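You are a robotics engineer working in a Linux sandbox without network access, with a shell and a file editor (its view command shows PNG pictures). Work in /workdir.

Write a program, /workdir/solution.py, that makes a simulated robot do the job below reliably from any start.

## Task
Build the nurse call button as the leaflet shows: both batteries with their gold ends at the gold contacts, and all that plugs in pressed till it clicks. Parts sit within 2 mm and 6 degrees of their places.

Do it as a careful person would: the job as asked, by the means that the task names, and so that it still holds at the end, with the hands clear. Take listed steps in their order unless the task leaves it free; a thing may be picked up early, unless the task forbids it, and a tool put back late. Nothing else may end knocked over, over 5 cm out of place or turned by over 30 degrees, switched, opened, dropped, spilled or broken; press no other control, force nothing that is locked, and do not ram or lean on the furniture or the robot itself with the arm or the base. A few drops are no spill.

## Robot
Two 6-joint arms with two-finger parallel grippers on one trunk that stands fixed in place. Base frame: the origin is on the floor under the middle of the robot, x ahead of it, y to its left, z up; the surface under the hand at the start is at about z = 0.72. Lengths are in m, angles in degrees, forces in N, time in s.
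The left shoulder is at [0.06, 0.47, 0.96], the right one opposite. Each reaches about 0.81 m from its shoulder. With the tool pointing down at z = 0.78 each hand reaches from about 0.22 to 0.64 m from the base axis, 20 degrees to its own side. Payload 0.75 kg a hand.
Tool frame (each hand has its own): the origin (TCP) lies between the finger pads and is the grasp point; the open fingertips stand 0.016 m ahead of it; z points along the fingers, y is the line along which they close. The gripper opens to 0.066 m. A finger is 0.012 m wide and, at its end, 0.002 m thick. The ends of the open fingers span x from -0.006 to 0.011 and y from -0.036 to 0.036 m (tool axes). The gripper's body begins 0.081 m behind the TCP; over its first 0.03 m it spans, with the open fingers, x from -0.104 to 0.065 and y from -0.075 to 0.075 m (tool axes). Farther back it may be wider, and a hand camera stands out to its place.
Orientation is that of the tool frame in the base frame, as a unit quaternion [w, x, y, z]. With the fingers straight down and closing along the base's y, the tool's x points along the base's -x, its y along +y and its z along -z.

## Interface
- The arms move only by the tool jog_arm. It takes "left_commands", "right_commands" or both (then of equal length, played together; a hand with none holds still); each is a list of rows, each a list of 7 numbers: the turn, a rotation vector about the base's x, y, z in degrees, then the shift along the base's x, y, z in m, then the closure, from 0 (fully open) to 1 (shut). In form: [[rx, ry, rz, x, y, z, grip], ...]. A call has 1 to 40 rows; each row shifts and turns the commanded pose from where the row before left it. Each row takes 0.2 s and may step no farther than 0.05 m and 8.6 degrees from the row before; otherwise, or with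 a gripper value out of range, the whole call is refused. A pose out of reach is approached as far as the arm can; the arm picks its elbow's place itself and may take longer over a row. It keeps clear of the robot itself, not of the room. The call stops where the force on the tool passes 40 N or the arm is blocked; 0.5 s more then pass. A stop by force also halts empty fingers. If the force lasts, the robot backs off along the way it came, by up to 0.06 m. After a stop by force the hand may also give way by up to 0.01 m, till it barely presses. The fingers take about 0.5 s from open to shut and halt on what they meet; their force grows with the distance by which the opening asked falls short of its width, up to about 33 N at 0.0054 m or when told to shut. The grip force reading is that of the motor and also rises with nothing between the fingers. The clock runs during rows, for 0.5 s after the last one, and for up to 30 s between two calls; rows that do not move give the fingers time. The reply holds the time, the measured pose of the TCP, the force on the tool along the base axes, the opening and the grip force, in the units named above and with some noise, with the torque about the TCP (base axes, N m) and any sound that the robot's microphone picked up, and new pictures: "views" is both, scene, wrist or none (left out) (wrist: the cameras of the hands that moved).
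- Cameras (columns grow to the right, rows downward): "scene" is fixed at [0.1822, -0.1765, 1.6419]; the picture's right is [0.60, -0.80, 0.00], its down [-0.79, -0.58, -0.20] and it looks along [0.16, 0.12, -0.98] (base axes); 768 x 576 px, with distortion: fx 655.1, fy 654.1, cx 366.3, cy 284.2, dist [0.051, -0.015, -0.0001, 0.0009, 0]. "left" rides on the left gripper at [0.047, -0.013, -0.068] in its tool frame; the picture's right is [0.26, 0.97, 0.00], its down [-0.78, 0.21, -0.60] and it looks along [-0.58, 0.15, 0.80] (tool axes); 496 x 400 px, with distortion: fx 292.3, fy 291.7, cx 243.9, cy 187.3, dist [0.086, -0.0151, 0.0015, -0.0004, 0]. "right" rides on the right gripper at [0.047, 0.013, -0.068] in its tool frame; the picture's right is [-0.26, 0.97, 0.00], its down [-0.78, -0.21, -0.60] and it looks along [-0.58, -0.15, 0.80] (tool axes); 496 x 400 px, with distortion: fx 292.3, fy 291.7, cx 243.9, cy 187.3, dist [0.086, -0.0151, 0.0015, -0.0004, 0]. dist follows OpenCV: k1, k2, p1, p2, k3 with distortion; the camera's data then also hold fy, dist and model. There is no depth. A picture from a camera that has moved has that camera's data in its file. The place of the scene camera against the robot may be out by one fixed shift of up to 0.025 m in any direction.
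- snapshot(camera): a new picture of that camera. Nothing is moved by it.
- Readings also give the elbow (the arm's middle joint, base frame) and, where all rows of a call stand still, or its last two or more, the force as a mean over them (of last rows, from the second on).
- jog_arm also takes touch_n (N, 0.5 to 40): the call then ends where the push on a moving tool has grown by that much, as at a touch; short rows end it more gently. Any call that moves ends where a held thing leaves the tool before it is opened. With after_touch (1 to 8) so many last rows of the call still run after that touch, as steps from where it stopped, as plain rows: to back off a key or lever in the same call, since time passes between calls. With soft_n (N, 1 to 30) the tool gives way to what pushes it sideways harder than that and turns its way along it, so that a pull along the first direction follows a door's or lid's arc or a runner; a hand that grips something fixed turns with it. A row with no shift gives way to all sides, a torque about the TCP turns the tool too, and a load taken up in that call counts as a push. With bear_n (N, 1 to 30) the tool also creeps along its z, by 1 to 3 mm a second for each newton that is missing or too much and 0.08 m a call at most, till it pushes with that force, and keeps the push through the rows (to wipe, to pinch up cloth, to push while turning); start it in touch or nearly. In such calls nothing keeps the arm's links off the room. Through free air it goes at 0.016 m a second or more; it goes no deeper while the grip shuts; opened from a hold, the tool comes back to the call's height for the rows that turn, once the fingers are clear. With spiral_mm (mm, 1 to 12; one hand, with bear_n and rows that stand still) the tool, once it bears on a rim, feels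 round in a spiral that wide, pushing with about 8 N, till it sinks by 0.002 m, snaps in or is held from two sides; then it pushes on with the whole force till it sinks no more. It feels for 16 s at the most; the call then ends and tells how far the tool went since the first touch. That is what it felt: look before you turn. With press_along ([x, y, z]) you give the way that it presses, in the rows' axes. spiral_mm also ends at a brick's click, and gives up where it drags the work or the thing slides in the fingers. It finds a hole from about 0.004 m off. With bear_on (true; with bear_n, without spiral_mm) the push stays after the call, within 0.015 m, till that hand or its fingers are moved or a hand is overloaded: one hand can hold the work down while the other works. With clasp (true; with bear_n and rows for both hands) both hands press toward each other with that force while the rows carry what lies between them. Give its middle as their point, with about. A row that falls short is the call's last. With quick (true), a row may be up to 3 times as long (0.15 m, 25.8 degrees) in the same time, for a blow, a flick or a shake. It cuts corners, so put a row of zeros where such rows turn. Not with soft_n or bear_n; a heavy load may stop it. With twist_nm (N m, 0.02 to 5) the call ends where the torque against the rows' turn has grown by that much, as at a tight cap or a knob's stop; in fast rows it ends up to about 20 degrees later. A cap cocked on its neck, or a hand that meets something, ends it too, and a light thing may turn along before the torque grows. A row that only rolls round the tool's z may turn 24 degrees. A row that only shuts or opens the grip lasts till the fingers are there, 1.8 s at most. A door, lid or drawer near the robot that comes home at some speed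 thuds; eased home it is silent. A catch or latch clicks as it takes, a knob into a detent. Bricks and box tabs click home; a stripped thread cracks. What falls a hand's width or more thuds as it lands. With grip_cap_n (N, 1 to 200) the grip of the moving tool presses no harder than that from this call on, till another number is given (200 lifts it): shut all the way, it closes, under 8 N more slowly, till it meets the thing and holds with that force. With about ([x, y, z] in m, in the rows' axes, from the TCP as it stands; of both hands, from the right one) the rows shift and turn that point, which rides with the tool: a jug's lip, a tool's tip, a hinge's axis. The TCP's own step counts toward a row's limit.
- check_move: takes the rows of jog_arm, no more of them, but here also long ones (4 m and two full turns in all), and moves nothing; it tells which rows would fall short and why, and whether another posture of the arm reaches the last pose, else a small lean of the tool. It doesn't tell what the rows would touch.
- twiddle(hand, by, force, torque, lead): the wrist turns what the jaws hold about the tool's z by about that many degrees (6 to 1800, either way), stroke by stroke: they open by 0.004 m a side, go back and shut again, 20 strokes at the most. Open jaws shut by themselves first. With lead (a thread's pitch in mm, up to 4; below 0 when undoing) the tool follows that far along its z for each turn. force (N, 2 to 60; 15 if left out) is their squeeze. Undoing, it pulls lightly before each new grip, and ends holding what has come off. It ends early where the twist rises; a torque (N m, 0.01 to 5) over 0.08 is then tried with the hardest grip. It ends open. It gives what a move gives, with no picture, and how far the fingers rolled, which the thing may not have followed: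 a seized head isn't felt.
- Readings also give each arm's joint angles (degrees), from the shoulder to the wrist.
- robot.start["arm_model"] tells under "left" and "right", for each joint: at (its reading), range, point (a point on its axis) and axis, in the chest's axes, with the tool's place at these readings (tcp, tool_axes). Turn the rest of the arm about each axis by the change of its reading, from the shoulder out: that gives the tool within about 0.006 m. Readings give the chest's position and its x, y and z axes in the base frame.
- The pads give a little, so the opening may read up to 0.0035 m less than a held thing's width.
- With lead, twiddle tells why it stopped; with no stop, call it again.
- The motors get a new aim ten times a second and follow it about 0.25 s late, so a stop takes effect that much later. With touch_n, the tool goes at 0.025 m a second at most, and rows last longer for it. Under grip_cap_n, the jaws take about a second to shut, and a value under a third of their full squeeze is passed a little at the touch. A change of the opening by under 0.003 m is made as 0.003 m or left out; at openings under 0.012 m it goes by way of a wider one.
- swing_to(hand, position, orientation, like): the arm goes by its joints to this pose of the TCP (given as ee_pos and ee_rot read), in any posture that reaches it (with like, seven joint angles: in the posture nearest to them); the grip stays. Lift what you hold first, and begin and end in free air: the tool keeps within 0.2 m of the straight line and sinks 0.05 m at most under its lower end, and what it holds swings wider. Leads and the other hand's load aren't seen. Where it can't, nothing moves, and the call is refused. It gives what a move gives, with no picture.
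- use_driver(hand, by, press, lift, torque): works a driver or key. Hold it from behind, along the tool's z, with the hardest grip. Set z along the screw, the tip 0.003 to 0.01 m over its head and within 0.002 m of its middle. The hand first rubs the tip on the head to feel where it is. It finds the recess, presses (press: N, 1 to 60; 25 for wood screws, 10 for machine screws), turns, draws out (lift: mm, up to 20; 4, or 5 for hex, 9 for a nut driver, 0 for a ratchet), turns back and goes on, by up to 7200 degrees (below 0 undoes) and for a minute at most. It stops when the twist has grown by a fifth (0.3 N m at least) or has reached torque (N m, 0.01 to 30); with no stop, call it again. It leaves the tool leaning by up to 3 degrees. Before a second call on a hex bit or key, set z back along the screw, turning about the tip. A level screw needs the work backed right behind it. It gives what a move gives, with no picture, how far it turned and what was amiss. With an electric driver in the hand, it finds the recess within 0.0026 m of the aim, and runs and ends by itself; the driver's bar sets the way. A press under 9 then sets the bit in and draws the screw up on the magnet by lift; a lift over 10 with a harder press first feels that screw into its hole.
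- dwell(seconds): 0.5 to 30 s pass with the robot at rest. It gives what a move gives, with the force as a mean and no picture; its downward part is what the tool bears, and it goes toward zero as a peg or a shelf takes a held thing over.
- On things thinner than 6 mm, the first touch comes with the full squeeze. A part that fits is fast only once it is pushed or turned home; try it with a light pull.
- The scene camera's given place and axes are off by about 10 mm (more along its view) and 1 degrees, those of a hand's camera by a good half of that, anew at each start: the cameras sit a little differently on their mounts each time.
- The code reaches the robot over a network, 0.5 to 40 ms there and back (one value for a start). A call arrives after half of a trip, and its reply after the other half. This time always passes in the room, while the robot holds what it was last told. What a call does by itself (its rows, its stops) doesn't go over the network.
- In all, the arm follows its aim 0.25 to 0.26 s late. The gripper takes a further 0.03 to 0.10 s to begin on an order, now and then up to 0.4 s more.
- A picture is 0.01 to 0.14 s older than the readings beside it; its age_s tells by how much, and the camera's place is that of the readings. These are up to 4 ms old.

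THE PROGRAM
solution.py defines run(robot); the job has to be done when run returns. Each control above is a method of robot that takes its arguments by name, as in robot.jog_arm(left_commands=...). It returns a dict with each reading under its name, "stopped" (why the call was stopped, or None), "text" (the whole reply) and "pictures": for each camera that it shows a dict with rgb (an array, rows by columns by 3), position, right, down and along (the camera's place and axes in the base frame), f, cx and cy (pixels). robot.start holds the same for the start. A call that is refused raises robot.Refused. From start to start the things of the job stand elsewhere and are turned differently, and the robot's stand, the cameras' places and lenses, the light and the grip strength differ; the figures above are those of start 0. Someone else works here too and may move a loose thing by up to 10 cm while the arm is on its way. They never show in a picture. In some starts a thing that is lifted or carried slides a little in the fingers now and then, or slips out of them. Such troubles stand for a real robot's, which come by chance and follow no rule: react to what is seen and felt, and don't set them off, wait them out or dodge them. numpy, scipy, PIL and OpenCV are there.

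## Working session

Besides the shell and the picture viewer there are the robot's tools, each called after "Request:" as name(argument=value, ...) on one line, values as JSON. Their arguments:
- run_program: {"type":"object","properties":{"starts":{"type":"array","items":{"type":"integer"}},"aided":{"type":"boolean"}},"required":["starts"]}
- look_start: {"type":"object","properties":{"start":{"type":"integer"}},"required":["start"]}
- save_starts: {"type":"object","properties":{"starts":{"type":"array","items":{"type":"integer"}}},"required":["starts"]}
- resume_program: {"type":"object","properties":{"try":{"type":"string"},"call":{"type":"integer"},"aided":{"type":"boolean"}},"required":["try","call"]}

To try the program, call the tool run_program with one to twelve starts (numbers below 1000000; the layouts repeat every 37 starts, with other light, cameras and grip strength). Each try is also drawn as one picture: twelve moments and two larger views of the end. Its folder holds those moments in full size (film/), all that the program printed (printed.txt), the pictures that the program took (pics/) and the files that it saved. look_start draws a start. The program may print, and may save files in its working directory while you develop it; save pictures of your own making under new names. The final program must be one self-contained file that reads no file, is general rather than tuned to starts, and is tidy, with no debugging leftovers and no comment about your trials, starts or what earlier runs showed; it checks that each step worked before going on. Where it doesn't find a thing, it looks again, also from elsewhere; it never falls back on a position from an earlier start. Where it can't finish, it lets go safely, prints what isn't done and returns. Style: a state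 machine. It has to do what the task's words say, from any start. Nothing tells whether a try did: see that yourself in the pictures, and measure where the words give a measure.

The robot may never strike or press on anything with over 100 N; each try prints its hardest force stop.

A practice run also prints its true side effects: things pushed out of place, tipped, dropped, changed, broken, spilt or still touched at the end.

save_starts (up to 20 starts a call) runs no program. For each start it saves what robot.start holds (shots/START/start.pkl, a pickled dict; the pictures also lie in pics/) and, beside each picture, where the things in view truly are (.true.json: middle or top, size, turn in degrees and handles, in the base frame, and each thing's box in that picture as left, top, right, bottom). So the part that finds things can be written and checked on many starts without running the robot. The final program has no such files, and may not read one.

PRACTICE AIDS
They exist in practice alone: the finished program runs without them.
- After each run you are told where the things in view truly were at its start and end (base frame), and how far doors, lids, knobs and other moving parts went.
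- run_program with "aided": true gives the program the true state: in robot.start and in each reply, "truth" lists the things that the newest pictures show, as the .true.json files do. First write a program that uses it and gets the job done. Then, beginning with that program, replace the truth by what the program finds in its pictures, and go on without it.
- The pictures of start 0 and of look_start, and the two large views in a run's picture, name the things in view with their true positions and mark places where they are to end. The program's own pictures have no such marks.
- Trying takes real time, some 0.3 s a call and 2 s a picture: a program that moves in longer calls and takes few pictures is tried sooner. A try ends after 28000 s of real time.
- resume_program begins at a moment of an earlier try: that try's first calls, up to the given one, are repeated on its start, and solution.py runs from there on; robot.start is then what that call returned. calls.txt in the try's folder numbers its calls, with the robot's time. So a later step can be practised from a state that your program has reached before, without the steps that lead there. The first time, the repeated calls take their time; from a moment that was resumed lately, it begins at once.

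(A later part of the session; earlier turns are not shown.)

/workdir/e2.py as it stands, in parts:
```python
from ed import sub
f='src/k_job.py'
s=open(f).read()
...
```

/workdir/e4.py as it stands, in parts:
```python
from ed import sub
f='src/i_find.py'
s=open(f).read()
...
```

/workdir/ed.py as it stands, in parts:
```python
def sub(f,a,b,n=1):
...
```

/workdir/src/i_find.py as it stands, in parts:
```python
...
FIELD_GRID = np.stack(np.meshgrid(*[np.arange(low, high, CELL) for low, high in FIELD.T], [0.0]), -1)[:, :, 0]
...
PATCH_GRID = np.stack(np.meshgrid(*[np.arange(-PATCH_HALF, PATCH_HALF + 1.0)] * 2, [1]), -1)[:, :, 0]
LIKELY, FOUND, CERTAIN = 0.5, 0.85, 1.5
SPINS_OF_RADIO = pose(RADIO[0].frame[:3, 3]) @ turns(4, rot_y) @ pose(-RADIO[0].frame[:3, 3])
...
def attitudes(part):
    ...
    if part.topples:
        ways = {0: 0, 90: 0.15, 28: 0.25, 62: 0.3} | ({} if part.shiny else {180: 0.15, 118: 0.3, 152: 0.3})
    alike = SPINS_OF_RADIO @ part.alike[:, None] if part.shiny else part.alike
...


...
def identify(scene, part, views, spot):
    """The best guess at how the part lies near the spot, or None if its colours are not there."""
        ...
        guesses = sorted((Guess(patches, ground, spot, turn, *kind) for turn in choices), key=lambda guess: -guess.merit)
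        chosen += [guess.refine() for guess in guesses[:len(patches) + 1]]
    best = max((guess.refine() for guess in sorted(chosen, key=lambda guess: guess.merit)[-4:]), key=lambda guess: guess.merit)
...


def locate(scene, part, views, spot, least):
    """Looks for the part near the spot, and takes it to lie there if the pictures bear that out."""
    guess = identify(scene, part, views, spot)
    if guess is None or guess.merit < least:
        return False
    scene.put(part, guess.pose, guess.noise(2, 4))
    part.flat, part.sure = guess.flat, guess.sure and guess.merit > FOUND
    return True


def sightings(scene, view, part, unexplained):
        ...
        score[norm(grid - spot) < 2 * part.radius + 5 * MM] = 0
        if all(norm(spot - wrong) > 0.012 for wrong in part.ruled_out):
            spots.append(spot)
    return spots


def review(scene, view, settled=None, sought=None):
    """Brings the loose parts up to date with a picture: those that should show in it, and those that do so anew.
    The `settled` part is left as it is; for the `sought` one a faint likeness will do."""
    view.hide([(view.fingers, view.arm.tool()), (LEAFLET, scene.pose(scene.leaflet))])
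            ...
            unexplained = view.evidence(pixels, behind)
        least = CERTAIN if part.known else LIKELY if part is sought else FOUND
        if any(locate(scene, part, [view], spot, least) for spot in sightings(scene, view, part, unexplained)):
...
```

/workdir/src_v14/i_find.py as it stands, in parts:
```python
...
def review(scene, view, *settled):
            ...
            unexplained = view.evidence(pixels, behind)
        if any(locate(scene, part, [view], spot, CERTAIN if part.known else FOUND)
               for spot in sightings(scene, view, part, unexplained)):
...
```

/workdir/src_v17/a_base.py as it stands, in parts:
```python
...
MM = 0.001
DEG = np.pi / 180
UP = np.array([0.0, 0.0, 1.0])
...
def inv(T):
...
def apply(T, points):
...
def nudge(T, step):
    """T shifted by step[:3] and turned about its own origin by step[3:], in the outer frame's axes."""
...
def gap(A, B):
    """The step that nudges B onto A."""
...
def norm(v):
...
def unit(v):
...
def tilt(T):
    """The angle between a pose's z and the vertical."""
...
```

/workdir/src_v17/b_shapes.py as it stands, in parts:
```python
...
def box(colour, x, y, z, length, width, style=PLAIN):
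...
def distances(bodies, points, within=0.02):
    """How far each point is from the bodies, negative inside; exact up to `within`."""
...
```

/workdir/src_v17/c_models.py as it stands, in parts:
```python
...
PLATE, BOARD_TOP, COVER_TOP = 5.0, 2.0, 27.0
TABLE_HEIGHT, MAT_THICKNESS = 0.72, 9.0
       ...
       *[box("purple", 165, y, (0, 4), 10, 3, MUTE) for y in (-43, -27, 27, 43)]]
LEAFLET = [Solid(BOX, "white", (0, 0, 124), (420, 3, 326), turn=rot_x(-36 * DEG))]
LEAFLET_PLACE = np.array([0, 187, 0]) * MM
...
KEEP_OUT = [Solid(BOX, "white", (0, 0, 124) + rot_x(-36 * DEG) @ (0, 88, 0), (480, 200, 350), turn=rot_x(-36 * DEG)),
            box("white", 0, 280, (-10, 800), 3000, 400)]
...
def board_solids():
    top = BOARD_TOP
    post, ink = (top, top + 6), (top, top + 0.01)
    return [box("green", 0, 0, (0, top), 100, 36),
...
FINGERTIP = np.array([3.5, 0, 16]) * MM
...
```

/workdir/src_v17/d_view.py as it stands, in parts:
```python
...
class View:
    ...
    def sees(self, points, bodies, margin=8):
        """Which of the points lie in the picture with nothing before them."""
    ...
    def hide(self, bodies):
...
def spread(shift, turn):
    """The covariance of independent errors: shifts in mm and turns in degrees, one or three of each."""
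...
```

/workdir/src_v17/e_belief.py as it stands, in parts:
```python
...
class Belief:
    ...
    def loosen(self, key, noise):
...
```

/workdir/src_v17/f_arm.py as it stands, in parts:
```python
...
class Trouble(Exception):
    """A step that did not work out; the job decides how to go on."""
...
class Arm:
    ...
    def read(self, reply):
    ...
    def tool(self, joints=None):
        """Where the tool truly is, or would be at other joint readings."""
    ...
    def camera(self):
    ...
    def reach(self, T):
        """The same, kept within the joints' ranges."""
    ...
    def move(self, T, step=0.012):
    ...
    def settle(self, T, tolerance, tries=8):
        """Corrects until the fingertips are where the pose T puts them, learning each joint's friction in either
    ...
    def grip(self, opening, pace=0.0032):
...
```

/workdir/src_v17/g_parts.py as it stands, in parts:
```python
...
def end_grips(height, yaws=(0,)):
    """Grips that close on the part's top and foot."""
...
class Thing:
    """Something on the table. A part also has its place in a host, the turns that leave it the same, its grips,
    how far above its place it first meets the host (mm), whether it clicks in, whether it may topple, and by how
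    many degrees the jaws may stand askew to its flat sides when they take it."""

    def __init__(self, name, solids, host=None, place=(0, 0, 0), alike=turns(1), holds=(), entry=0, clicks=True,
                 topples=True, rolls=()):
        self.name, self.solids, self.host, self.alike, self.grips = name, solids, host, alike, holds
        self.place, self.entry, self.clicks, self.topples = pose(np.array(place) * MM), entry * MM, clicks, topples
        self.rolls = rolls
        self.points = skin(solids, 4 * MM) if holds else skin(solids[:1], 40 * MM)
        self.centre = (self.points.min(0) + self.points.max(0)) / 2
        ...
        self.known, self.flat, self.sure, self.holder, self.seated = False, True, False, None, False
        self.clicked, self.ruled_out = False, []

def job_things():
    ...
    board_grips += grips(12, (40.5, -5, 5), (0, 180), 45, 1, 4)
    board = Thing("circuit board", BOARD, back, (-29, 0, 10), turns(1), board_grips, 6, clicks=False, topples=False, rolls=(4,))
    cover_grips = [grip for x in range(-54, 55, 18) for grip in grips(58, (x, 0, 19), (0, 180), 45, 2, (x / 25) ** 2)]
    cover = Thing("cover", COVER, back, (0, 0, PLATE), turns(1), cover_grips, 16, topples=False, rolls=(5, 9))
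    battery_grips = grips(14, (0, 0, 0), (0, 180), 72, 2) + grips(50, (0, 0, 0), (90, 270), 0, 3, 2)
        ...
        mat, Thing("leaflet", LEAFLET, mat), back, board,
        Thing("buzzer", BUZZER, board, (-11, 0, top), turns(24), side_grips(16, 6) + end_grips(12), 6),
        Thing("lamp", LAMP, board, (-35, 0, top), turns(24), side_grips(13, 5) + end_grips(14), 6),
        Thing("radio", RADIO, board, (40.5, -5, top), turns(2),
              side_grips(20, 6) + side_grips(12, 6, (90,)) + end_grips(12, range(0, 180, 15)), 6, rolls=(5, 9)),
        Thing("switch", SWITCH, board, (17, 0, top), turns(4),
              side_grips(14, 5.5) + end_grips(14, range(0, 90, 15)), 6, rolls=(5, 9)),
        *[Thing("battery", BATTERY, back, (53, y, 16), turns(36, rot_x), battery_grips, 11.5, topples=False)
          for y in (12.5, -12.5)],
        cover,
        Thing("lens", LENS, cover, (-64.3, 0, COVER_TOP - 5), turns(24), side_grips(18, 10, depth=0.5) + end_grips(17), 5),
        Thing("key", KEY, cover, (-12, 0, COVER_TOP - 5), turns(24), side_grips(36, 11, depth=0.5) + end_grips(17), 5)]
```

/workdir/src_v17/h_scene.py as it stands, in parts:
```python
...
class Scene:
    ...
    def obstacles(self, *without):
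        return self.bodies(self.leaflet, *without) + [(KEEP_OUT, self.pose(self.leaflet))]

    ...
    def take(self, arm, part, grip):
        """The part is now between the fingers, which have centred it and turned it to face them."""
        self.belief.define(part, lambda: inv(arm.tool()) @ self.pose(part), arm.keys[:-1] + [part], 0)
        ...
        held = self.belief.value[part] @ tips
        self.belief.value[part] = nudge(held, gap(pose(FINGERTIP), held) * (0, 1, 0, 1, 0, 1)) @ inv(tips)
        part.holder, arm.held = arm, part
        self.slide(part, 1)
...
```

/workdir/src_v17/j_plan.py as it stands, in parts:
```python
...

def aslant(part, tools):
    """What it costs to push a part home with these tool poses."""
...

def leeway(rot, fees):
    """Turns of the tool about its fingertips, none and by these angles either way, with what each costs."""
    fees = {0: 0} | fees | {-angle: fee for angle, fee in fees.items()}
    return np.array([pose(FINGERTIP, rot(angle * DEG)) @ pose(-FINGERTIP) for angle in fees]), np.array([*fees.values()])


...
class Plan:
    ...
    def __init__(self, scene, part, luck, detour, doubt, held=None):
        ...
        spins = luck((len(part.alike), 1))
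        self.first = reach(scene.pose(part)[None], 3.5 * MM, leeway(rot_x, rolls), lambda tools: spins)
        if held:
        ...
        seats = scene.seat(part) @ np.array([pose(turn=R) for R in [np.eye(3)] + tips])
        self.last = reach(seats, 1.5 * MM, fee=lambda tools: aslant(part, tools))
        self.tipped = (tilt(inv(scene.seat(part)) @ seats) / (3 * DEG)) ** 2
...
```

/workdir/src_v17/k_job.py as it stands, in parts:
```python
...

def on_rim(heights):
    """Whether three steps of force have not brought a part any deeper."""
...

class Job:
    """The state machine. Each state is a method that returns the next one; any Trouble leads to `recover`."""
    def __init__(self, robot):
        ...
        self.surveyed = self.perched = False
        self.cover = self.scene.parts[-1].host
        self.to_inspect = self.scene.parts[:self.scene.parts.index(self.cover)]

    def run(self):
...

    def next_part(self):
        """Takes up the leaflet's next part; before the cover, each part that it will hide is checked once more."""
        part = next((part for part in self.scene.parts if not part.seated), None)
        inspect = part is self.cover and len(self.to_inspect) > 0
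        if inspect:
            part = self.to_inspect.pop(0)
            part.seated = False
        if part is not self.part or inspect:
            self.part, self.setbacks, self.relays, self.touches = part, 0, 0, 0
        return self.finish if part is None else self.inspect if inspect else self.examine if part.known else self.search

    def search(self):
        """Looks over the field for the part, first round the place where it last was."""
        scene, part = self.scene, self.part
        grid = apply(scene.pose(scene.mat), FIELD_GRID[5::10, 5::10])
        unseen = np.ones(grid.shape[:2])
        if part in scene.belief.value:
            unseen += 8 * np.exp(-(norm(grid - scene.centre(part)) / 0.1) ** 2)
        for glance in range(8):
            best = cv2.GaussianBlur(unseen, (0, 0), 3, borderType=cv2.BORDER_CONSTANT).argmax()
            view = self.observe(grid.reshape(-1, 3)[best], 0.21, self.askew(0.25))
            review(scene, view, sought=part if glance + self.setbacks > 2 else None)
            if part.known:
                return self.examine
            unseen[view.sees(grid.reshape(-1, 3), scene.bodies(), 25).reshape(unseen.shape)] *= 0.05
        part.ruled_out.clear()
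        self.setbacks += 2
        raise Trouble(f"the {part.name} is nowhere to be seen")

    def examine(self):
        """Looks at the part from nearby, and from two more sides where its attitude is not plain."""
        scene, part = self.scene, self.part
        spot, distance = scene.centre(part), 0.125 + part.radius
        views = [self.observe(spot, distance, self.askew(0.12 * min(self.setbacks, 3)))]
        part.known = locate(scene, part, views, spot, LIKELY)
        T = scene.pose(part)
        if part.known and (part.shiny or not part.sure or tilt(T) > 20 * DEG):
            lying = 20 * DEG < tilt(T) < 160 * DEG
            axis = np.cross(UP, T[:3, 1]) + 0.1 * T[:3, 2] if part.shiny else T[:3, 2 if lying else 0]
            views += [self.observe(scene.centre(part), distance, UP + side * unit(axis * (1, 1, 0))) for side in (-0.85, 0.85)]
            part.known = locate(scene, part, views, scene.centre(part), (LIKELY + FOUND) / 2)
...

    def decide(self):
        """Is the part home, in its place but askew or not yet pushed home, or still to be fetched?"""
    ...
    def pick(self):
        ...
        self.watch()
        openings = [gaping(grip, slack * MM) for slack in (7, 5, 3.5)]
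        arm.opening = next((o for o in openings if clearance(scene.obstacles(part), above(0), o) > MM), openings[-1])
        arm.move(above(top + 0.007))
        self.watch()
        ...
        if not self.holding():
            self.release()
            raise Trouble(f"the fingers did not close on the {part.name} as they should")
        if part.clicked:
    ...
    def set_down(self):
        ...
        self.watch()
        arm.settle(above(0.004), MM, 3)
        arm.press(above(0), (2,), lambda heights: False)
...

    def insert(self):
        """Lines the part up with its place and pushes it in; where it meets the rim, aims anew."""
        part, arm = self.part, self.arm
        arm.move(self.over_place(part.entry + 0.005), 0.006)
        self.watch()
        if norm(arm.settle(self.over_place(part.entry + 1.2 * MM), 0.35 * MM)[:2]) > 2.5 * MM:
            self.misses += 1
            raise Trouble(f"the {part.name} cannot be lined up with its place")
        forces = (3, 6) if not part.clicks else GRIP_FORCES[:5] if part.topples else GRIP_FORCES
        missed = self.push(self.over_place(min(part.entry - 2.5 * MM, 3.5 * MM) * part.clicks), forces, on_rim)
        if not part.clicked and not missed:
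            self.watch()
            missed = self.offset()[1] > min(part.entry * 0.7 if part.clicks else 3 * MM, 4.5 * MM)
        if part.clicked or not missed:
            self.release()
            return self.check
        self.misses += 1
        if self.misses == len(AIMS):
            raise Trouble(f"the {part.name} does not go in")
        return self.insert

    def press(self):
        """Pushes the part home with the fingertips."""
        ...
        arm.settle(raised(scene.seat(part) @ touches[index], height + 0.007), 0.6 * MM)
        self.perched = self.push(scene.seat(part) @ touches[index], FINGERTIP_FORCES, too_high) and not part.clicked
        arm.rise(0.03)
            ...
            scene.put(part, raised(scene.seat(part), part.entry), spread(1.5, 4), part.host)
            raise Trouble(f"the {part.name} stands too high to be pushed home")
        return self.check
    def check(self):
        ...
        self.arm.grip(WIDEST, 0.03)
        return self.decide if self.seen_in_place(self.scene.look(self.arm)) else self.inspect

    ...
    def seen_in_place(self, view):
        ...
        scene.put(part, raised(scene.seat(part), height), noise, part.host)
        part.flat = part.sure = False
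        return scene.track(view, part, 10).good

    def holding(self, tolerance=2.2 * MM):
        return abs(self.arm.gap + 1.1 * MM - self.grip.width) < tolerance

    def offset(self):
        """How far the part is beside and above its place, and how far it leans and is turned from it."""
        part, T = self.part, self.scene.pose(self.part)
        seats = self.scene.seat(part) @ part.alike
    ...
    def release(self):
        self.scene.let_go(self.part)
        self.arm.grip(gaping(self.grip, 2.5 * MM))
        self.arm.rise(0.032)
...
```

```bash
cd /workdir && for s in 29 33 1 32; do echo == $s; grep "decide circuit\|push.*" runs/016_start$s/log.txt | awk '/decide circuit/{print} ' | cut -c1-170 | head -5; python tl.py 016_start$s "circuit board" | tr '|' '\n' | grep " -2[0-9] \| -3[0-9] " | tr '\n' '|' | cut -c1-700; echo; done; grep -B14 -A6 "#423 stopped" runs/016_start33/log.txt | cut -c1-220
```

```text
== 29
  88 - decide circuit board left #26 cpu 36 U[-186.1   35.8   12.4] tilt 0 yaw -0 | err [-1.1  0.8  0.4] tilt 0 yaw 0 [161.1  -1.8   0.3  -0.1] 
 147 - decide circuit board left #76 cpu 39 U[-29.3  -0.5  14.1] tilt 0 yaw 0 | err [-0.3  0.5  0.1] tilt 0 yaw 0 [0.6 0.1 0.5 0. ] 
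 v14#42 -27 -2 47 t1 y-1 | v15#44 -27 -1 26 t0 y0 | v16#57 -27 1 21 t0 y0 | v17#59 -28 1 27 t1 y0 | v18#72 -29 1 14 t0 y0 | v19#76 -29 -1 14 t0 y0 | v35#153 -29 -1 18 t14 y0 | v76#267 -29 -2 18 t14 y0 | v97#353 -29 -2 17 t14 y0 | v118#432 -30 -2 17 t14 y0 |

== 33
  89 - decide circuit board right #27 cpu 34 U[-185.9   35.6   11.2] tilt 1 yaw -0 | err [-0.9  0.6 -0.8] tilt 0 yaw 0 [160.9  -2.8   0.7  -0.2] 
 177 - decide circuit board left #52 cpu 92 U[-162.2 -106.1    3.9] tilt 0 yaw -30 | err [-0.2 -0.1 -0.1] tilt 0 yaw -30 [170.2 -10.2   0.4 -30. ] 
 247 - decide circuit board right #98 cpu 95 U[-28.6  -0.2  14.4] tilt 1 yaw 0 | err [ 0.4 -0.2  0.4] tilt 0 yaw 0 [0.5 0.4 0.6 0.1] 
1360 - decide circuit board right #685 cpu 312 U[-28.2  -3.9  13.8] tilt 0 yaw 5 | err [-0.2  1.1 -0.2] tilt 0 yaw 6 [ 4.  -0.2  0.3  5.5] 
1406 - decide circuit board right #722 cpu 320 U[-29.   -0.1  14.3] tilt 1 yaw -0 | err [0.  0.9 0.3] tilt 0 yaw 0 [ 0.1  0.3  1.1 -0.1] 
 v19#67 -26 1 47 t0 y-1 | v20#69 -26 0 23 t1 y0 | v21#82 -29 1 18 t4 y-1 | v22#84 -29 0 24 t4 y-1 | v23#94 -29 0 14 t0 y0 | v31#134 -29 -1 14 t0 y0 | v38#173 -28 -4 17 t12 y4 | v89#373 -28 -4 17 t11 y4 | v108#452 -27 -4 17 t11 y4 | v130#552 -26 -5 14 t0 y7 | v131#565 -27 -6 14 t0 y6 | v132#582 -27 -5 14 t0 y6 | v139#616 -28 -5 14 t0 y6 | v146#648 -28 -4 14 t0 y6 | v153#683 -28 -5 14 t0 y6 | v157#701 -28 -5 46 t0 y6 | v158#703 -28 0 46 t0 y0 | v159#705 -25 -2 22 t2 y0 | v160#718 -29 0 14 t0 y0 | v161#722 -29 -1 14 t0 y0 | v174#766 -29 0 14 t0 y0 | v195#860 -29 -1 14 t0 y0 |

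== 1
  89 - decide circuit board right #27 cpu 34 U[-186.3   35.3   11.9] tilt 1 yaw -0 | err [-1.3  0.3 -0.1] tilt 0 yaw 0 [161.2  -2.2   0.8  -0.2] 
 155 - decide circuit board left #51 cpu 63 U[-146.4  -33.1    4. ] tilt 0 yaw -16 | err [-1.4 -0.1 -0. ] tilt 0 yaw -16 [121.9 -10.    0.5 -15.6] 
 207 - decide circuit board right #83 cpu 67 U[-28.7   0.6  17. ] tilt 3 yaw -1 | err [0.3 0.6 3. ] tilt 0 yaw 0 [ 0.7  2.9  2.9 -1. ] 
 265 - decide circuit board right #133 cpu 70 U[-29.5   0.5  14. ] tilt 1 yaw -0 | err [-0.5  0.5 -0. ] tilt 0 yaw 0 [ 0.7 -0.   1.  -0. ] 
 v14#43 -146 -33 20 t0 y-16 | v15#51 -145 -33 4 t0 y-16 | v18#66 -145 -36 33 t0 y-16 | v19#68 -22 1 46 t1 y0 | v20#70 -29 1 26 t1 y0 | v21#79 -29 0 14 t0 y0 | v25#97 -29 2 48 t1 y0 | v26#99 -29 -1 50 t1 y0 | v27#101 -32 2 29 t2 y0 | v28#114 -31 1 21 t1 y0 | v29#116 -29 0 25 t1 y0 | v30#129 -29 0 14 t0 y0 |

== 32
  86 - decide circuit board left #26 cpu 33 U[-185.8   35.6   12.3] tilt 1 yaw -0 | err [-0.8  0.6  0.3] tilt 0 yaw 0 [160.8  -2.    0.7  -0.2] 
 121 - decide circuit board left #46 cpu 40 U[-185.    35.6   12.8] tilt 1 yaw -0 | err [-1.   0.6  0.8] tilt 0 yaw 0 [160.   -1.6   1.   -0.1] 
 183 - decide circuit board left #95 cpu 46 U[-29.5   0.4  17.5] tilt 4 yaw -1 | err [ 0.5  0.4 -0.5] tilt 5 yaw -1 [ 0.7  3.5  3.6 -1.2] 
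 229 - decide circuit board left #133 cpu 50 U[-29.3  -0.3  14.1] tilt 0 yaw -0 | err [ 0.7 -0.3  0.1] tilt 0 yaw 0 [ 0.4  0.1  0.3 -0. ] 
 v19#64 -28 -5 43 t1 y0 | v20#66 -30 -1 22 t0 y0 | v21#79 -29 -2 18 t4 y-1 | v22#81 -29 -4 23 t1 y-3 | v23#91 -30 0 18 t4 y-1 | v24#95 -30 0 18 t5 y-1 | v27#112 -34 1 44 t5 y-1 | v28#114 -32 -1 45 t1 y0 | v29#116 -31 -1 22 t1 y0 | v30#129 -29 0 14 t0 y0 | v31#133 -30 0 14 t0 y0 | v45#200 -30 1 14 t0 y0 | v93#399 -30 0 14 t0 y0 | v94#410 -29 -1 14 t0 y0 | v95#412 -28 0 14 t0 y0 | v96#428 -29 0 14 t0 y0 | v97#430 -30 0 14 t0 y0 | v98#440 -29 0 14 t0 y0 | v99#455 -28 -1 14 t0 y0 | v100#471 -28 0 14 t0 y0 | v101#473 -29 0 14 t0 y0 | v112#529 -30 0 14 t0 y0 | v177#858 -29 -1 14 t0 y0 |

 901    v100 radio ok 56/58 s0.9 [-0.2  0.1  0.3] [-0.  -0.3 -0.2]
 903    settle [-0.9 -1.5 -3.8] -> [-0.5 -0.3  0. ] [-0.1 -0.   0.1] 2
 909    settle [0.6 1.  0. ] -> [1.  1.1 1. ] [ 0.1 -0.3 -0.2] 5
 913 - deliver radio right #416 cpu 248 U[  0.3 -63.2  38.1] tilt 91 yaw -56 | err [ 1.3 -1.2  0.1] tilt 90 yaw -71  [1.4 0.  0.7] [0.  0.2 0. ]
 913    v101 work board ok 57/78 s0.8 [-0.4  0.1 -0.2] [-0.1  0.1  0. ]
 913    v101 back ok 209/238 s0.5 [ 0.2 -0.   0.1] [-0. -0.  0.]
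 913    v101 circuit board BAD 20/83 s3.6 [-0.3 -1.2 -0.6] [-0.1 -0.  -0. ]
 913    v101 radio ok 58/64 s2.2 [1.2 1.4 0.1] [-0.9  0.9 -0.4]
 913 - set_down radio right #417 cpu 254   [-0.2  0.1  0.5] [0.  1.5 0.3]
 923    v102 work board ok 50/65 s1.9 [-0.5 -0.   1.3] [-0.   0.2 -0. ]
 923    v102 back ok 105/120 s1.9 [0.6 0.4 0.8] [ 0.1 -0.1  0. ]
 923    v102 circuit board BAD 19/93 s2.2 [0.1 0.5 0.5] [-0.1 -0.1  0.1]
 923    v102 radio ok 63/64 s0.5 [-0.1  0.   0.1] [ 0.1 -0.2 -0.1]
 926    settle [  0.1   0.7 -12.1] -> [-3.4  4.1 -4.3] [0.1 0.2 0.6] 3
 927    #423 stopped in row 5 (right hand): the force on the tool passed its limit at 40 N (the readings are from after the stop); the commanded pose is now the measured one None []
 928      push 2 [ 4.  -4.1  8.4] [-0.2 -0.3 -0.2] F [ 1.  -0.7  0.5] gap 19.2
 932 - examine radio right #426 cpu 254   
 937    v103 work board ok 116/137 s1.1 [-0.6  0.3  0. ] [-0.1  0.2  0.1]
 937    v103 back ok 140/155 s1.0 [0.4 0.  0.3] [-0. -0.  0.]
 937    v103 circuit board BAD 42/126 s2.0 [-0.5  0.2 -0.1] [-0.1 -0.1  0.3]
 937     id127 radio [103] merit 0.60 odd 0.25 sure 0 U[  82.6 -124.    16.4] tilt 20 yaw -177 | err [-20.4  -0.   10.4] tilt 90 yaw -45 0.4s
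```

```bash
cd /workdir && for s in 29 33; do echo == $s; awk '/- insert lamp/{p=1} p{print} /next_part/{if(p)exit}' runs/016_start$s/log.txt | grep -v "work board\|back ok" | cut -c1-150; grep "carry" runs/016_start$s/log.txt | head -5; done; tail -n +140 runs/016_start29/calls.txt | head -16 | cut -c1-200
```

```text
== 29
 243 - insert lamp left #140 cpu 51   [-0.6  0.6  2.5] [ 0.3  0.8 -0.2]
 245    v34 circuit board ok 77/91 s0.3 [0. 0. 0.] [-0.  0.  0.]
 245    v34 lamp ok 32/50 s4.5 [-1.2 -1.8  1. ] [-1.   0.8 -0.3]
 248    settle [ -0.9   5.2 -10.4] -> [ 0.4 -0.3  0. ] [-0.   0.1  0.2] 3
 249      push 4 [ 1.6 -1.4  0.5] [-0.3 -0.5  0.3] F [-2.8  3.   4.3] gap 11.8
 250      push 8 [-1.7 -0.5 -0.7] [0.3 0.4 0.1] F [-6.3  1.9  9. ] gap 11.8
 252    #148 None snap []
 252      push 12 [-1.7 -0.3 -5. ] [-0.   0.  -0.3] F [ 2.  -5.   6.5] gap 11.8
 253      push 16 [-1.7 -0.3 -5. ] [-0.  -0.2 -0.3] F [ 6.8 -6.1  0.2] gap 11.8
 257 - check lamp left #151 cpu 51   
 258    v35 circuit board BAD 47/102 s1.7 [-0.5  1.2 -0.1] [0.  0.  0.3]
 258    v35 lamp ok 39/66 s2.6 [-2.3 -0.5  0.9] [-1.6 -1.2  0.2]
 258 - decide lamp left #153 cpu 52 U[-64.3  -2.6  20.1] tilt 2 yaw 0 | err [-0.3  0.4 -2.9] tilt 14 yaw -24 [0.8 0.8 2.  0. ] 
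 258 == next_part lamp left #153 cpu 52   
  88    carry 1 cost 3.0 ('left', 'w36', 'z in part', array([ 0.2, -0. , -1. ]), 'lean at pick 9') 1.3s
 160    carry 24 cost 1.4 ('left', 'w16', 'z in part', array([-0.2,  0. , -1. ]), 'lean at pick 9') 1.0s
 217    carry 24 cost 1.4 ('left', 'w13', 'z in part', array([-0.2,  0. , -1. ]), 'lean at pick 9') 0.4s
 322    carry 2 cost inf None 0.2s
 322    carry 3024 cost inf None 1.3s
== 33
 329 - insert lamp right #154 cpu 105   [ 1.  -0.4  0.9] [-0.5 -0.2 -1. ]
 330    v37 circuit board ok 113/120 s0.9 [ 0.1 -0.  -0.1] [-0.  -0.1  0.1]
 330    v37 lamp ok 40/51 s1.0 [0.  0.  0.1] [-0.6 -0.   0.3]
 338    settle [ 1.7  0.4 -1.7] -> [0.5 0.7 2.4] [ 0.  -0.  -0.2] 8
 339      push 4 [0.1 0.2 1.4] [ 0.3 -0.1  0.2] F [-4.7 -4.1  3.3] gap 11.8
 341      push 8 [0.2 0.1 0.2] [ 0.6  0.2 -0.6] F [2.7 3.7 7.7] gap 11.8
 342      push 12 [-0.2 -0.1 -2. ] [ 0.5  0.4 -0.6] F [-1.8 -3.6 11.3] gap 11.8
 343    #168 None snap []
 343      push 16 [-0.2  0.3 -4.9] [ 0.7  0.8 -1. ] F [-3.  -5.3 14.3] gap 11.8
 344      push 19 [-0.1  0.4 -5. ] [ 1.1  0.6 -1. ] F [9.3 9.2 1.9] gap 11.8
 348 - check lamp right #171 cpu 105   
 349    v38 circuit board BAD 35/150 s3.8 [-3.4 -0.7 -0.1] [-0.   0.1  0.1]
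 349    v38 lamp ok 56/65 s6.8 [-7.1 -0.2  0.6] [-0.6 -3.2  0.2]
 349 - decide lamp right #173 cpu 105 U[-63.5  -7.7  19.7] tilt 3 yaw 0 | err [-0.5 -0.7 -3.3] tilt 11 yaw -126 [2.5 0.6 3.3 0. ] 
 349 == next_part lamp right #173 cpu 105   
  89    carry 1 cost 12.7 ('right', 'w12', 'z in part', array([-0.3,  0.1, -0.9]), 'lean at pick 18') 1.4s
  89    carry 144 cost 7.8 ('left', 'w7', 'z in part', array([ 0. ,  0.2, -1. ]), 'lean at pick 9') 20.0s
 177    carry 1 cost 3.2 ('right', 'w7', 'z in part', array([-0.1, -0.1, -1. ]), 'lean at pick 9') 1.8s
 250    carry 24 cost 0.0 ('right', 'w16', 'z in part', array([ 0.,  0., -1.]), 'lean at pick 0') 0.1s
 298    carry 24 cost 3.6 ('right', 'w13', 'z in part', array([-0.2,  0. , -1. ]), 'lean at pick 9') 1.4s
140 243.0 s snapshot
141 244.9 s jog_arm
142 244.9 s snapshot
143 246.2 s jog_arm
144 247.1 s jog_arm
145 248.1 s jog_arm
146 249.2 s jog_arm
147 250.5 s jog_arm
148 251.8 s jog_arm
149 252.8 s jog_arm
150 254.7 s jog_arm
151 256.6 s jog_arm
152 257.8 s jog_arm
153 257.8 s snapshot
154 260.7 s jog_arm
155 260.7 s snapshot
```

```bash
cd /workdir && awk '/- plan cover/{p=1} p{print; n++} n>46{exit}' runs/016_start20/log.txt | grep -v "push 8\|push 12\|push 16" | cut -c1-150; python tl.py 016_start20 cover | tr '|' '\n' | tail -24 | tr '\n' '|'
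```

```text
 920 - plan cover right #466 cpu 211   
 920    carry 1 cost 0.2 ('right', 'w58', 'z in part', array([ 0.,  0., -1.]), 'lean at pick 0') 0.4s
 920 - pick cover right #466 cpu 211   
 924    v121 work board ok 104/106 s1.0 [ 0.6  1.  -0.2] [ 0.1 -0.  -0.1]
 924    v121 back ok 19/19 s0.7 [-0.1  0.  -0. ] [ 0.1  0.  -0.1]
 924    v121 circuit board ok 10/19 s0.1 [ 0. -0.  0.] [-0.  0.  0.]
 924    v121 cover ok 124/184 s0.8 [-0.5 -0.3 -0. ] [-0.1  0.4  0.1]
 926    v122 work board ok 59/61 s0.9 [ 0.4  0.1 -0.4] [ 0.  -0.  -0.1]
 926    v122 back BAD 8/8 s0.3 [-0.1 -0.  -0.1] [-0.  0. -0.]
 926    v122 cover ok 119/195 s0.8 [-0.  -0.1 -0.4] [ 0.   0.1 -0.1]
 927    settle [ 1.4 -1.5 -5. ] -> [ 0.9 -0.  -0.3] [-0.  -0.  -0.3] 1
 930    settle [-0.7  0.6  0.7] -> [0.6 0.3 0.7] [-0.  -0.2  0.1] 2
 934 - deliver cover right #476 cpu 212 U[ -23.  -121.3   41.7] tilt 1 yaw 180 | err [-23.   -1.3  -0.3] tilt 0 yaw 0  [ 0.6  0.  -0.8] [-0.   0.1 -0.
 934    v123 work board ok 73/75 s1.0 [ 0.7 -0.1 -0. ] [-0.  -0.1 -0. ]
 934    v123 back ok 13/13 s0.3 [0.1 0.  0. ] [ 0. -0. -0.]
 934    v123 circuit board BAD 4/9 s0.1 [0. 0. 0.] [ 0.  0. -0.]
 934    v123 cover BAD 90/191 s0.6 [ 0.1  0.4 -0.1] [-0.1 -0.1  0.2]
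 934    v123 cover ok 111/193 s3.7 [-0.6 -2.6 -1.9] [-9.6  0.8  2.6]
 934 - approach cover right #477 cpu 213   [0.3 0.3 1.4] [-0.7  9.7 -2.5]
 943    v124 work board ok 77/77 s1.1 [-0.3 -0.6 -0.7] [ 0.1  0.  -0. ]
 943    v124 cover ok 114/192 s3.3 [ 0.2  1.2 -0.7] [-1.   0.2 -0.2]
 943 - insert cover right #479 cpu 214   [1.8 0.4 1.8] [-0.5  8.8 -2.4]
 945    v125 work board ok 73/75 s0.9 [0.2 0.1 0.3] [ 0.1  0.1 -0.1]
 945    v125 cover ok 102/191 s0.5 [0.  0.3 0.1] [0.  0.1 0. ]
 953    settle [ 1.7 -1.1 -4.3] -> [ 0.1 -0.8  0.1] [-0.3 -0.   0.1] 8
 955      push 4 [0.8 0.2 6.1] [ 0.3 -0.3 -0.2] F [-1.6 -0.9 11.3] gap 57.3
 960      push 19 [-0.1 -0.3  6.2] [ 0.3  0.2 -0.3] F [5.4 4.3 1.5] gap 57.3
 960 - insert cover right #494 cpu 214   [2.  0.4 1.6] [-0.4  8.8 -2.5]
 961    v126 work board ok 75/75 s0.5 [-0.4  0.5 -0.2] [ 0. -0. -0.]
 961    v126 cover ok 97/191 s4.2 [0.1 1.  0.1] [ 2.3 -0.1 -0.1]
 967    settle [ 1.4 -1.4 -3.2] -> [-0.2  0.1  0.3] [-0.1 -0.  -0.1] 6
 968      push 4 [ 1.3 -0.   5.8] [ 0.2 -0.1  0.2] F [-5.8 -4.3  9.6] gap 57.3
 973      push 19 [ 0.5 -0.4  5.9] [ 0.3  0.3 -0.3] F [0.6 0.5 0.1] gap 57.3
 973 - insert cover right #507 cpu 214   [2.3 0.4 1.5] [-0.5 11.1 -2.4]
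 974    v127 work board ok 73/75 s0.6 [-0.7  0.2  0. ] [-0.1  0.   0. ]
 974    v127 cover BAD 91/190 s3.3 [0.  0.7 0.1] [ 1.8 -0.1 -0.1]
 974    v127 cover ok 95/190 s0.7 [-0.1  1.   0.4] [ 2.   0.2 -0.1]
 981    settle [ 1.9 -0.3 -2.6] -> [-0.2 -0.5 -0.7] [-0.2  0.1 -0.2] 6
 982      push 4 [2.7 3.  6.5] [ 0.7 -0.5  0.3] F [-8.8 -7.4  8.8] gap 57.3
cover: v2#8 0 -120 13 t0 y0 | v25#100 0 -121 13 t0 y0 | v36#144 0 -120 13 t0 y0 | v55#195 -1 -120 13 t0 y0 | v107#440 0 -119 13 t0 y0 | v123#477 0 -120 42 t0 y0 | v124#479 -22 2 61 t10 y178 | v125#481 -23 -1 39 t9 y178 | v126#496 -23 0 39 t6 y178 | v127#509 -24 -1 38 t6 y178 | v128#522 -22 1 38 t6 y178 | v129#537 -23 -2 26 t7 y177 | v130#539 -24 2 40 t8 y178 | v131#554 -23 -2 40 t6 y178 | v132#563 -22 -1 40 t7 y178 | v133#565 -161 -82 26 t7 y-1 | v134#574 -159 -83 13 t0 y-2 | v137#585 -159 -81 42 t0 y-2 | v138#587 5 3 63 t0 y0 | v139#589 2 0 40 t0 y0 | v140#605 0 0 19 t0 y0 | |
```

```bash
cd /workdir && grep " cover \[" runs/016_start20/log.txt | cut -c1-140 | head -12; python t31.py 016_start20 $(grep " cover \[" runs/016_start20/log.txt | awk '{print substr($2,3)}' | tail -7); cp v/a.png v/b.png;  python t31.py 016_start1 111; python t31.py 016_start25 11
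```

```text
  20     id10 cover [3] merit 1.34 odd 0.00 sure 1 U[   0.4 -120.6   12.5] tilt 1 yaw -0 | err [ 0.4 -0.6 -0.5] tilt 0 yaw 0 0.4s
 920     id224 cover [120] merit 0.97 odd 0.00 sure 1 U[ -24.7 -119.6   13.4] tilt 0 yaw 180 | err [-24.7  -0.6   0.4] tilt 0 yaw 0 0.5s
1067     id226 cover [134] merit 1.65 odd 0.00 sure 1 U[-160.2  -82.4   12.4] tilt 1 yaw -1 | err [-1.2  0.6 -0.6] tilt 0 yaw -2 0.5s
10 1 1.15 err [-0.62 -0.43 -0.49] tilt 1/0 1.15/t0 0.97/t0 0.93/t1 0.54/t23
224 1 1.34 err [-0.65  0.62  0.38] tilt 1/0 1.34/t0 1.04/t0 1.04/t0 0.74/t0
226 1 1.51 err [ 0.56  1.16 -0.56] tilt 1/0 1.51/t0 1.21/t0 1.16/t0 0.86/t0
111 1 0.92 err [-0.36 23.1  -0.  ] tilt 1/0 0.92/t0 0.73/t0 0.62/t0 0.40/t4
11 1 0.97 err [ 0.55 -0.61  0.42] tilt 1/0 0.97/t0 0.87/t1 0.60/t13 0.56/t5
```

View /workdir/v/b.png

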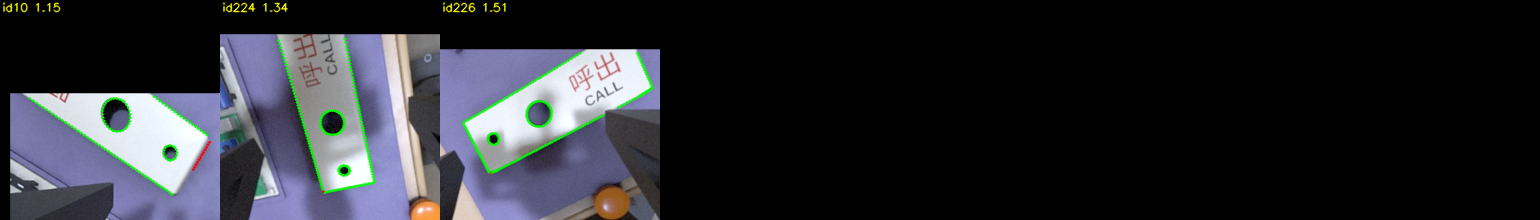

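```bash
cd /workdir && cat > e5.py <<'EOF'
from ed import sub
# --- models / scene
sub('c_models.py','''LEAFLET = [''','''MAT_BERTH = [box("purple", 0, -50, (-MAT_THICKNESS, 0), 585, 275)]
LEAFLET = [''')
sub('h_scene.py','''+ [(KEEP_OUT, self.pose(self.leaflet))]''','''+ [(KEEP_OUT, self.pose(self.leaflet)), (MAT_BERTH, self.pose(self.mat))]''')
sub('h_scene.py','''        """The part is now between the fingers, which have centred it and turned it to face them."""''','''        """The part is now between the fingers, which have centred it and more or less turned it to face them."""''')
sub('h_scene.py','''        self.belief.value[part] = nudge(held, gap(pose(FINGERTIP), held) * (0, 1, 0, 1, 0, 1)) @ inv(tips)
''','''        step = gap(pose(FINGERTIP), held) * (0, 1, 0, 0.6, 0, 1)
        self.belief.value[part] = nudge(held, step) @ inv(tips)
        self.belief.loosen(part, spread(0, (step[3] / DEG, 0, 0)))
''')
# --- parts
f='g_parts.py'
sub(f,'''    how far above its place it first meets the host (mm), whether it clicks in, whether it may topple, and by how
    many degrees the jaws may stand askew to its flat sides when they take it."""''','''    how far above its place it first meets the host and from where on it stands there by itself (mm), whether it
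    clicks in, whether it may topple, and by how many degrees the jaws may stand askew to its flat sides."""''')
sub(f,'holds=(), entry=0, clicks=True,','holds=(), entry=(0, 0), clicks=True,')
sub(f,'''        self.place, self.entry, self.clicks, self.topples = pose(np.array(place) * MM), entry * MM, clicks, topples
        self.rolls = rolls
''','''        self.place, (self.entry, self.steady) = pose(np.array(place) * MM), np.array(entry) * MM
        self.clicks, self.topples, self.rolls = clicks, topples, rolls
''')
sub(f,'''        self.clicked, self.ruled_out = False, []''','''        self.clicked, self.leads, self.ruled_out, self.unseen = False, [], [], 1.0''')
sub(f,'board_grips, 6, clicks','board_grips, (6, 3), clicks')
sub(f,'cover_grips, 16,','cover_grips, (16, 4.5),')
sub(f,'end_grips(12), 6)','end_grips(12), on_post)'); sub(f,'end_grips(14), 6)','end_grips(14), on_post)')
sub(f,', 6, rolls=(5, 9))',', on_post, rolls=(5, 9))',2)
sub(f,'battery_grips, 11.5,','battery_grips, (11.5, 4.5),'); sub(f,'end_grips(17), 5)','end_grips(17), (5, 3.3))',2)
sub(f,'    top = BOARD_TOP\n    mat','    top, on_post = BOARD_TOP, (6, 1.5)\n    mat')
# --- finding
f='i_find.py'
sub(f,'LIKELY, FOUND, CERTAIN = 0.5, 0.85, 1.5','FAINT, LIKELY, FOUND, SURE, CERTAIN = 0.35, 0.55, 0.85, 1.1, 1.5')
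sub(f,'''{0: 0, 90: 0.15, 28: 0.25, 62: 0.3} | ({} if part.shiny else {180: 0.15, 118: 0.3, 152: 0.3})''',
 '''{0: 0, 90: 0.15, 26: 0.25, 64: 0.3} | ({45: 0.25} if part.shiny else {180: 0.15, 118: 0.3, 152: 0.3})''')
sub(f,'guesses[:len(patches) + 1]','guesses[:len(patches) + 1 if part.topples else 4]')
sub(f,'''    """Looks for the part near the spot, and takes it to lie there if the pictures bear that out."""
    guess = identify(scene, part, views, spot)
    if guess is None or guess.merit < least:
        return False
''','''    """Looks for the part near the spot, and takes it to lie there if the pictures bear that out; a fainter
    likeness is kept as a lead."""
    guess = identify(scene, part, views, spot)
    if guess is None or guess.merit < least:
        if guess and guess.merit > FAINT:
            part.leads.append((guess.merit, guess.pose))
        return False
''')
sub(f,'guess.sure and guess.merit > FOUND','guess.sure and guess.merit > SURE')
sub(f,'''        if all(norm(spot - wrong) > 0.012 for wrong in part.ruled_out):
            spots.append(spot)
    return spots
''','''        if not ruled_out(part, spot):
            spots.append(spot)
    return spots


def ruled_out(part, spot):
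    return any(norm((spot - wrong)[:2]) < 0.012 for wrong in part.ruled_out)


def best_lead(scene, part):
    """The pose of the part's best likeness that has been neither looked into nor explained by another thing."""
    for _, T in sorted(part.leads, key=lambda lead: -lead[0]):
        spot = apply(T, part.centre)
        if not ruled_out(part, spot) and distances(scene.bodies(part, scene.mat), spot[None])[0] > 3 * MM:
            return T
    return None
''')
sub(f,'''def review(scene, view, settled=None, sought=None):''','''def review(scene, view, settled=None):''')
sub(f,'''    The `settled` part is left as it is; for the `sought` one a faint likeness will do."""''','''    The `settled` part is left as it is."""''')
sub(f,'CERTAIN if part.known else LIKELY if part is sought else FOUND','CERTAIN if part.known else FOUND')
# --- plan
f='j_plan.py'
sub(f,'''def leeway(rot, fees):
    """Turns of the tool about its fingertips, none and by these angles either way, with what each costs."""
    fees = {0: 0} | fees | {-angle: fee for angle, fee in fees.items()}
    return np.array([pose(FINGERTIP, rot(angle * DEG)) @ pose(-FINGERTIP) for angle in fees]), np.array([*fees.values()])
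''','''def leeway(rot, fees, shift=0):
    """Small moves of the tool, with what each costs: none, turns about its fingertips by these angles either way,
    and a shift along its x either way."""
    fees = {0: 0} | fees | {-angle: fee for angle, fee in fees.items()}
    moves = [(pose(FINGERTIP, rot(angle * DEG)) @ pose(-FINGERTIP), fee) for angle, fee in fees.items()]
    moves += [(pose((x, 0, 0)), 1.5) for x in (-shift, shift) if shift]
    return [np.array(column) for column in zip(*moves)]
''')
sub(f,'leeway(rot_x, rolls), lambda','leeway(rot_x, rolls, 3 * MM), lambda')
sub(f,'self.last = reach(seats, 1.5 * MM,','self.last = reach(seats, 3 * MM,')
sub(f,'''def aslant(part, tools):''','''def widest(scene, part, grip, tool, slacks):
    """The opening with the first of these slacks (mm) round the part that leaves the hand at this pose room."""
    openings = [gaping(grip, slack * MM) for slack in slacks]
    rooms = [clearance(scene.obstacles(part), tool, opening) for opening in openings]
    return next(opening for opening, room in zip(openings, rooms) if room >= min(MM, max(rooms) - 0.3 * MM))


def aslant(part, tools):''')
# --- job
f='k_job.py'
s=open('src/'+f).read()
def swap(start,end,new):
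    global s
    a=s.index(start); b=s.index(end,a); s=s[:a]+new+s[b:]
swap('def on_rim(','class Job:','''def insertion_failed(heights):
    """Whether more force has stopped bringing a part deeper although it is not in, or the fingers slip past it."""
    on_rim = len(heights) > 3 and heights[-3] - heights[-1] < 0.5 * MM and heights[-1] > -1.5 * MM
    return on_rim or heights[-1] < -7 * MM


def press_failed(heights):
    """Whether the fingertips stay too high for a part that is in its place, or have come down beside it."""
    return len(heights) > 3 and heights[-1] > 5.5 * MM or heights[-1] < -4.5 * MM


''')
swap('    def next_part(self):','    def decide(self):','''    def next_part(self):
        """Takes up the leaflet's next part. The circuit board is checked again after each part that it takes, and
        before the cover so is each part that the cover will hide."""
        parts, last = self.scene.parts, self.part
        part = next((part for part in parts if not part.seated), None)
        if last and last.seated and last not in self.done:
            self.done.append(last)
            self.to_inspect += parts[:parts.index(part)] if part is self.cover else [last.host] * (last.host is parts[0])
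        inspect = len(self.to_inspect) > 0 and (last.seated or part is not last)
        if inspect:
            part = self.to_inspect.pop(0)
            part.seated = False
        if part is not self.part or inspect:
            self.part, self.setbacks, self.relays, self.touches = part, 0, 0, 0
        return self.finish if part is None else self.inspect if inspect else self.examine if part.known else self.search

    def search(self):
        """Looks where the part has been least looked for, then follows up its best likeness."""
        scene, part = self.scene, self.part
        grid = apply(scene.pose(scene.mat), FIELD_GRID[5::10, 5::10]).reshape(-1, 3)
        part.unseen = np.ones(len(grid)) * part.unseen / np.mean(part.unseen)
        if part.sure:
            part.unseen += 8 * np.exp(-(norm(grid - scene.centre(part)) / 0.1) ** 2)
            part.sure = False
        for _ in range(3):
            best = (np.exp(-(norm(grid[:, None] - grid) / 0.07) ** 2) @ part.unseen).argmax()
            view = self.observe(grid[best], 0.2, self.askew(0.25))
            missed = np.clip((norm(grid - view.camera[:3, 3]) / 0.33) ** 6, 0.03, 0.8)
            part.unseen *= np.where(view.sees(grid, scene.bodies(), 30), missed, 1)
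            part.unseen[norm(grid - grid[best]) < 0.04] *= 0.3
            review(scene, view)
            if part.known:
                return self.examine
        lead = best_lead(scene, part)
        if lead is None:
            part.ruled_out.clear()
            part.leads.clear()
            raise Trouble(f"the {part.name} is nowhere to be seen")
        scene.put(part, lead, spread(3, 5))
        return self.examine

    def examine(self):
        """Looks at the part from nearby, and from two more sides where its attitude is not plain."""
        scene, part = self.scene, self.part
        spot, distance = scene.centre(part), 0.118 + 1.5 * part.radius
        views = [self.observe(spot, distance, self.askew(0.12 * min(self.setbacks, 3)))]
        part.known = locate(scene, part, views, spot, FAINT)
        T = scene.pose(part)
        if part.known and (part.shiny or not part.sure or tilt(T) > 20 * DEG):
            lying = 20 * DEG < tilt(T) < 160 * DEG
            axis = np.cross(UP, T[:3, 1]) + 0.1 * T[:3, 2] if part.shiny else T[:3, 2 if lying else 0]
            views += [self.observe(scene.centre(part), distance, UP + side * unit(axis * (1, 1, 0))) for side in (-0.85, 0.85)]
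            part.known = locate(scene, part, views, scene.centre(part), (LIKELY + FOUND) / 2)
        if not part.known:
            part.ruled_out.append(spot)
            review(scene, views[0])
            raise Trouble(f"the {part.name} is not where it was")
        part.leads.clear()
        scene.track(views[-1], part)
        review(scene, views[0], part)
        return self.decide

''')
swap('        openings = [gaping(grip','        arm.move(above(top + 0.007))','''        arm.opening = widest(scene, part, grip, above(0), (7, 5, 3.5))
''')
swap('        arm.settle(above(0.004), MM, 3)','        self.release()\n        self.relays','''        if norm(arm.settle(above(0.004), MM, 3)) > 5 * MM and self.setbacks < MOST_SETBACKS:
            raise Trouble(f"the {self.part.name} cannot be brought down there")
        arm.press(above(0), (2,), lambda heights: False)
''')
swap('    def insert(self):','    def press(self):','''    def insert(self):
        """Lines the part up with its place and pushes it in; where it meets the rim, aims anew."""
        part, arm = self.part, self.arm
        arm.move(self.over_place(part.entry + 0.005), 0.006)
        if not self.watch() and self.misses:
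            return self.put_away
        T = self.over_place(part.entry + 1.2 * MM)
        if norm(gap(T, arm.tool())[3:]) > 8 * DEG or norm(arm.settle(T, 0.35 * MM)[:2]) > 2.5 * MM:
            self.misses += 1
            raise Trouble(f"the {part.name} cannot be lined up with its place")
        forces = (3, 6) if not part.clicks else GRIP_FORCES[:5] if part.topples else GRIP_FORCES
        self.push(self.over_place(min(part.entry - 2.5 * MM, 3.5 * MM) * part.clicks), forces, insertion_failed)
        if part.clicked or self.watch() and self.stands_in_place():
            self.release()
            return self.check
        self.misses += 1
        if self.misses == len(AIMS):
            raise Trouble(f"the {part.name} does not go in")
        return self.insert

''')
s=s.replace('FINGERTIP_FORCES, too_high)','FINGERTIP_FORCES, press_failed)')
s=s.replace('''            raise Trouble(f"the {part.name} stands too high to be pushed home")''','''            raise Trouble(f"the {part.name} does not stand as it should to be pushed home")''')
s=s.replace('''        return self.decide if self.seen_in_place(self.scene.look(self.arm)) else self.inspect''','''        seen = self.seen_in_place(self.scene.look(self.arm))
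        return self.decide if seen and (self.part.clicked or self.stands_in_place()) else self.inspect''')
s=s.replace('''        part.flat = part.sure = False
        return scene.track(view, part, 10).good
''','''        part.flat = part.sure = False
        result = scene.track(view, part, 10)
        return result.good and (home or result.support > 0.7 and self.offset()[1] > -2 * MM)

    def stands_in_place(self):
        """Whether the part is far enough in its place to stay there by itself."""
        aside, height, lean, _ = self.offset()
        return aside < 3 * MM and -3 * MM < height < self.part.steady and lean < (12 if self.part.clicks else 3) * DEG
''')
s=s.replace('''        self.arm.grip(gaping(self.grip, 2.5 * MM))''','''        self.arm.grip(widest(self.scene, self.part, self.grip, self.arm.tool(), (8, 6, 4.5, 3.5, 2.5)))''')
s=s.replace('''        self.cover = self.scene.parts[-1].host
        self.to_inspect = self.scene.parts[:self.scene.parts.index(self.cover)]
''','''        self.cover, self.done, self.to_inspect = self.scene.parts[-1].host, [], []
''')
open('src/'+f,'w').write(s)
EOF
python e5.py && ./build.sh && export OMP_NUM_THREADS=1 OPENBLAS_NUM_THREADS=1 && (python t2.py $(seq 0 2 36) > v/p0.txt & python t2.py $(seq 1 2 36) > v/p1.txt; wait; sort -n v/p0.txt v/p1.txt | cut -c1-260)
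```

```text
built
0 circ l9>9r0>0 8 (11s) 14s
1 circ l18>18r18>18 11 | radi* r6~5>36r0>0 9 10s
2 radi l27>27r9>10t4 10 | swit l0>0r27>27 10 5s
3 lamp l36>36 12 | radi l0>0r27>27r9>10t4 12 | swit r18>18t4 7 8s
4  3s
5 batt l36>36l18>18 22 | batt r0>20t20l18>18 8 | lens r36>36l0>0 7 10s
6 radi l27>27 8 | swit l18>18t4 6 | batt r0>0r9>13t10 7 | lens* r0>0t90r45>21~24l9>9 16 10s
7 lamp* l27>39~24l18>18 17 | radi* l27>39~24l36>37t8 36 | swit l27>27t4 15 | batt r9>31t30 9 | cove l27>27 12 | key r0>0l27>27 8 11s
8 radi l27>27 8 | swit l18>18t4 6 5s
9 circ l36>36 7 | buzz r27>27 6 | lamp r18>18 8 | radi l9>9r9>9 6 9s
10  7s
11 buzz r27>27 6 | lamp* l0>0t90l27>39~24l18>18 24 (7s) | radi l0>0r27>27r9>10t4 12 | swit l0>0r27>27 10 | lens* r31>39~24l18>18 16 16s
12 lamp* -- (5s) | radi r18>14t4 8 10s
13  3s
14 circ l18>18r27>27r9>9 20 (13s) 17s
15 lamp -- (4s) | batt r18>21t10l9>22t20 12 | lens* l42>0t90r45>21~24l0>0 16 11s
16  8s
17  5s
18 radi l18>18 11 | batt l21>21t10 8 (5s) | lens* r0>0t90r45>21~24l0>0 15 (4s) 18s
19 radi l27>27 8 | swit l18>18t4 6 6s
20 circ l45>45 9 (6s) | lamp -- (6s) 16s
21 radi l27>27 8 | swit l18>18t4 6 4s
22 radi l27>27 8 | swit l18>18t4 6 | batt r0>30t30 6 6s
23  4s
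24  4s
25 radi* -- | batt r41>36r0>30t30 19 10s
26 lamp l36>36l9>9 12 | radi l27>27 8 | swit l18>18t4 6 | cove l27>27l18>18 8 | lens* -- 9s
27 lamp* l32>42~12l9>9 16 | radi l18>18t4 10 | swit l18>18t4 6 | batt r9>13t10l18>35t30 17 | batt r18>35t30 8 10s
28 radi l27>27r9>10t4 10 | swit l0>0r27>27 10 7s
29 radi* l9>9t180l27>39~24t90l45>21~24l27>27 38 | swit l18>18t4 6 7s
30 circ l36>36 7 | lamp l0>0r18>18 8 | lens* r39>30~24r18>18 14 5s
31 cove r9~9>0 6 (4s) 10s
32 circ l36>36 7 | buzz l36>36 10 | lamp l27>27 8 | radi* l27>39~24r27>27 26 | swit l18>18r27>28t8 27 | cove r27>27 9 | lens r0>0l27>27 8 | key* r4>27 8 7s
33 circ l9>9r0>0 8 (9s) | radi* -- 14s
34 circ l27>27r36>36 19 | buzz r27>27 6 | lamp l36>36 15 | radi l36>36r18>18t4 19 | swit r18>18 9 | cove l9>9r27>27 8 | lens* r30>0t90r45>21~24r27>27 24 (4s) 11s
35 lamp l36>36l9>9 10 | radi l27>27 8 | swit l18>18t4 6 | cove l0>0l18>18 6 6s
36  4s
```

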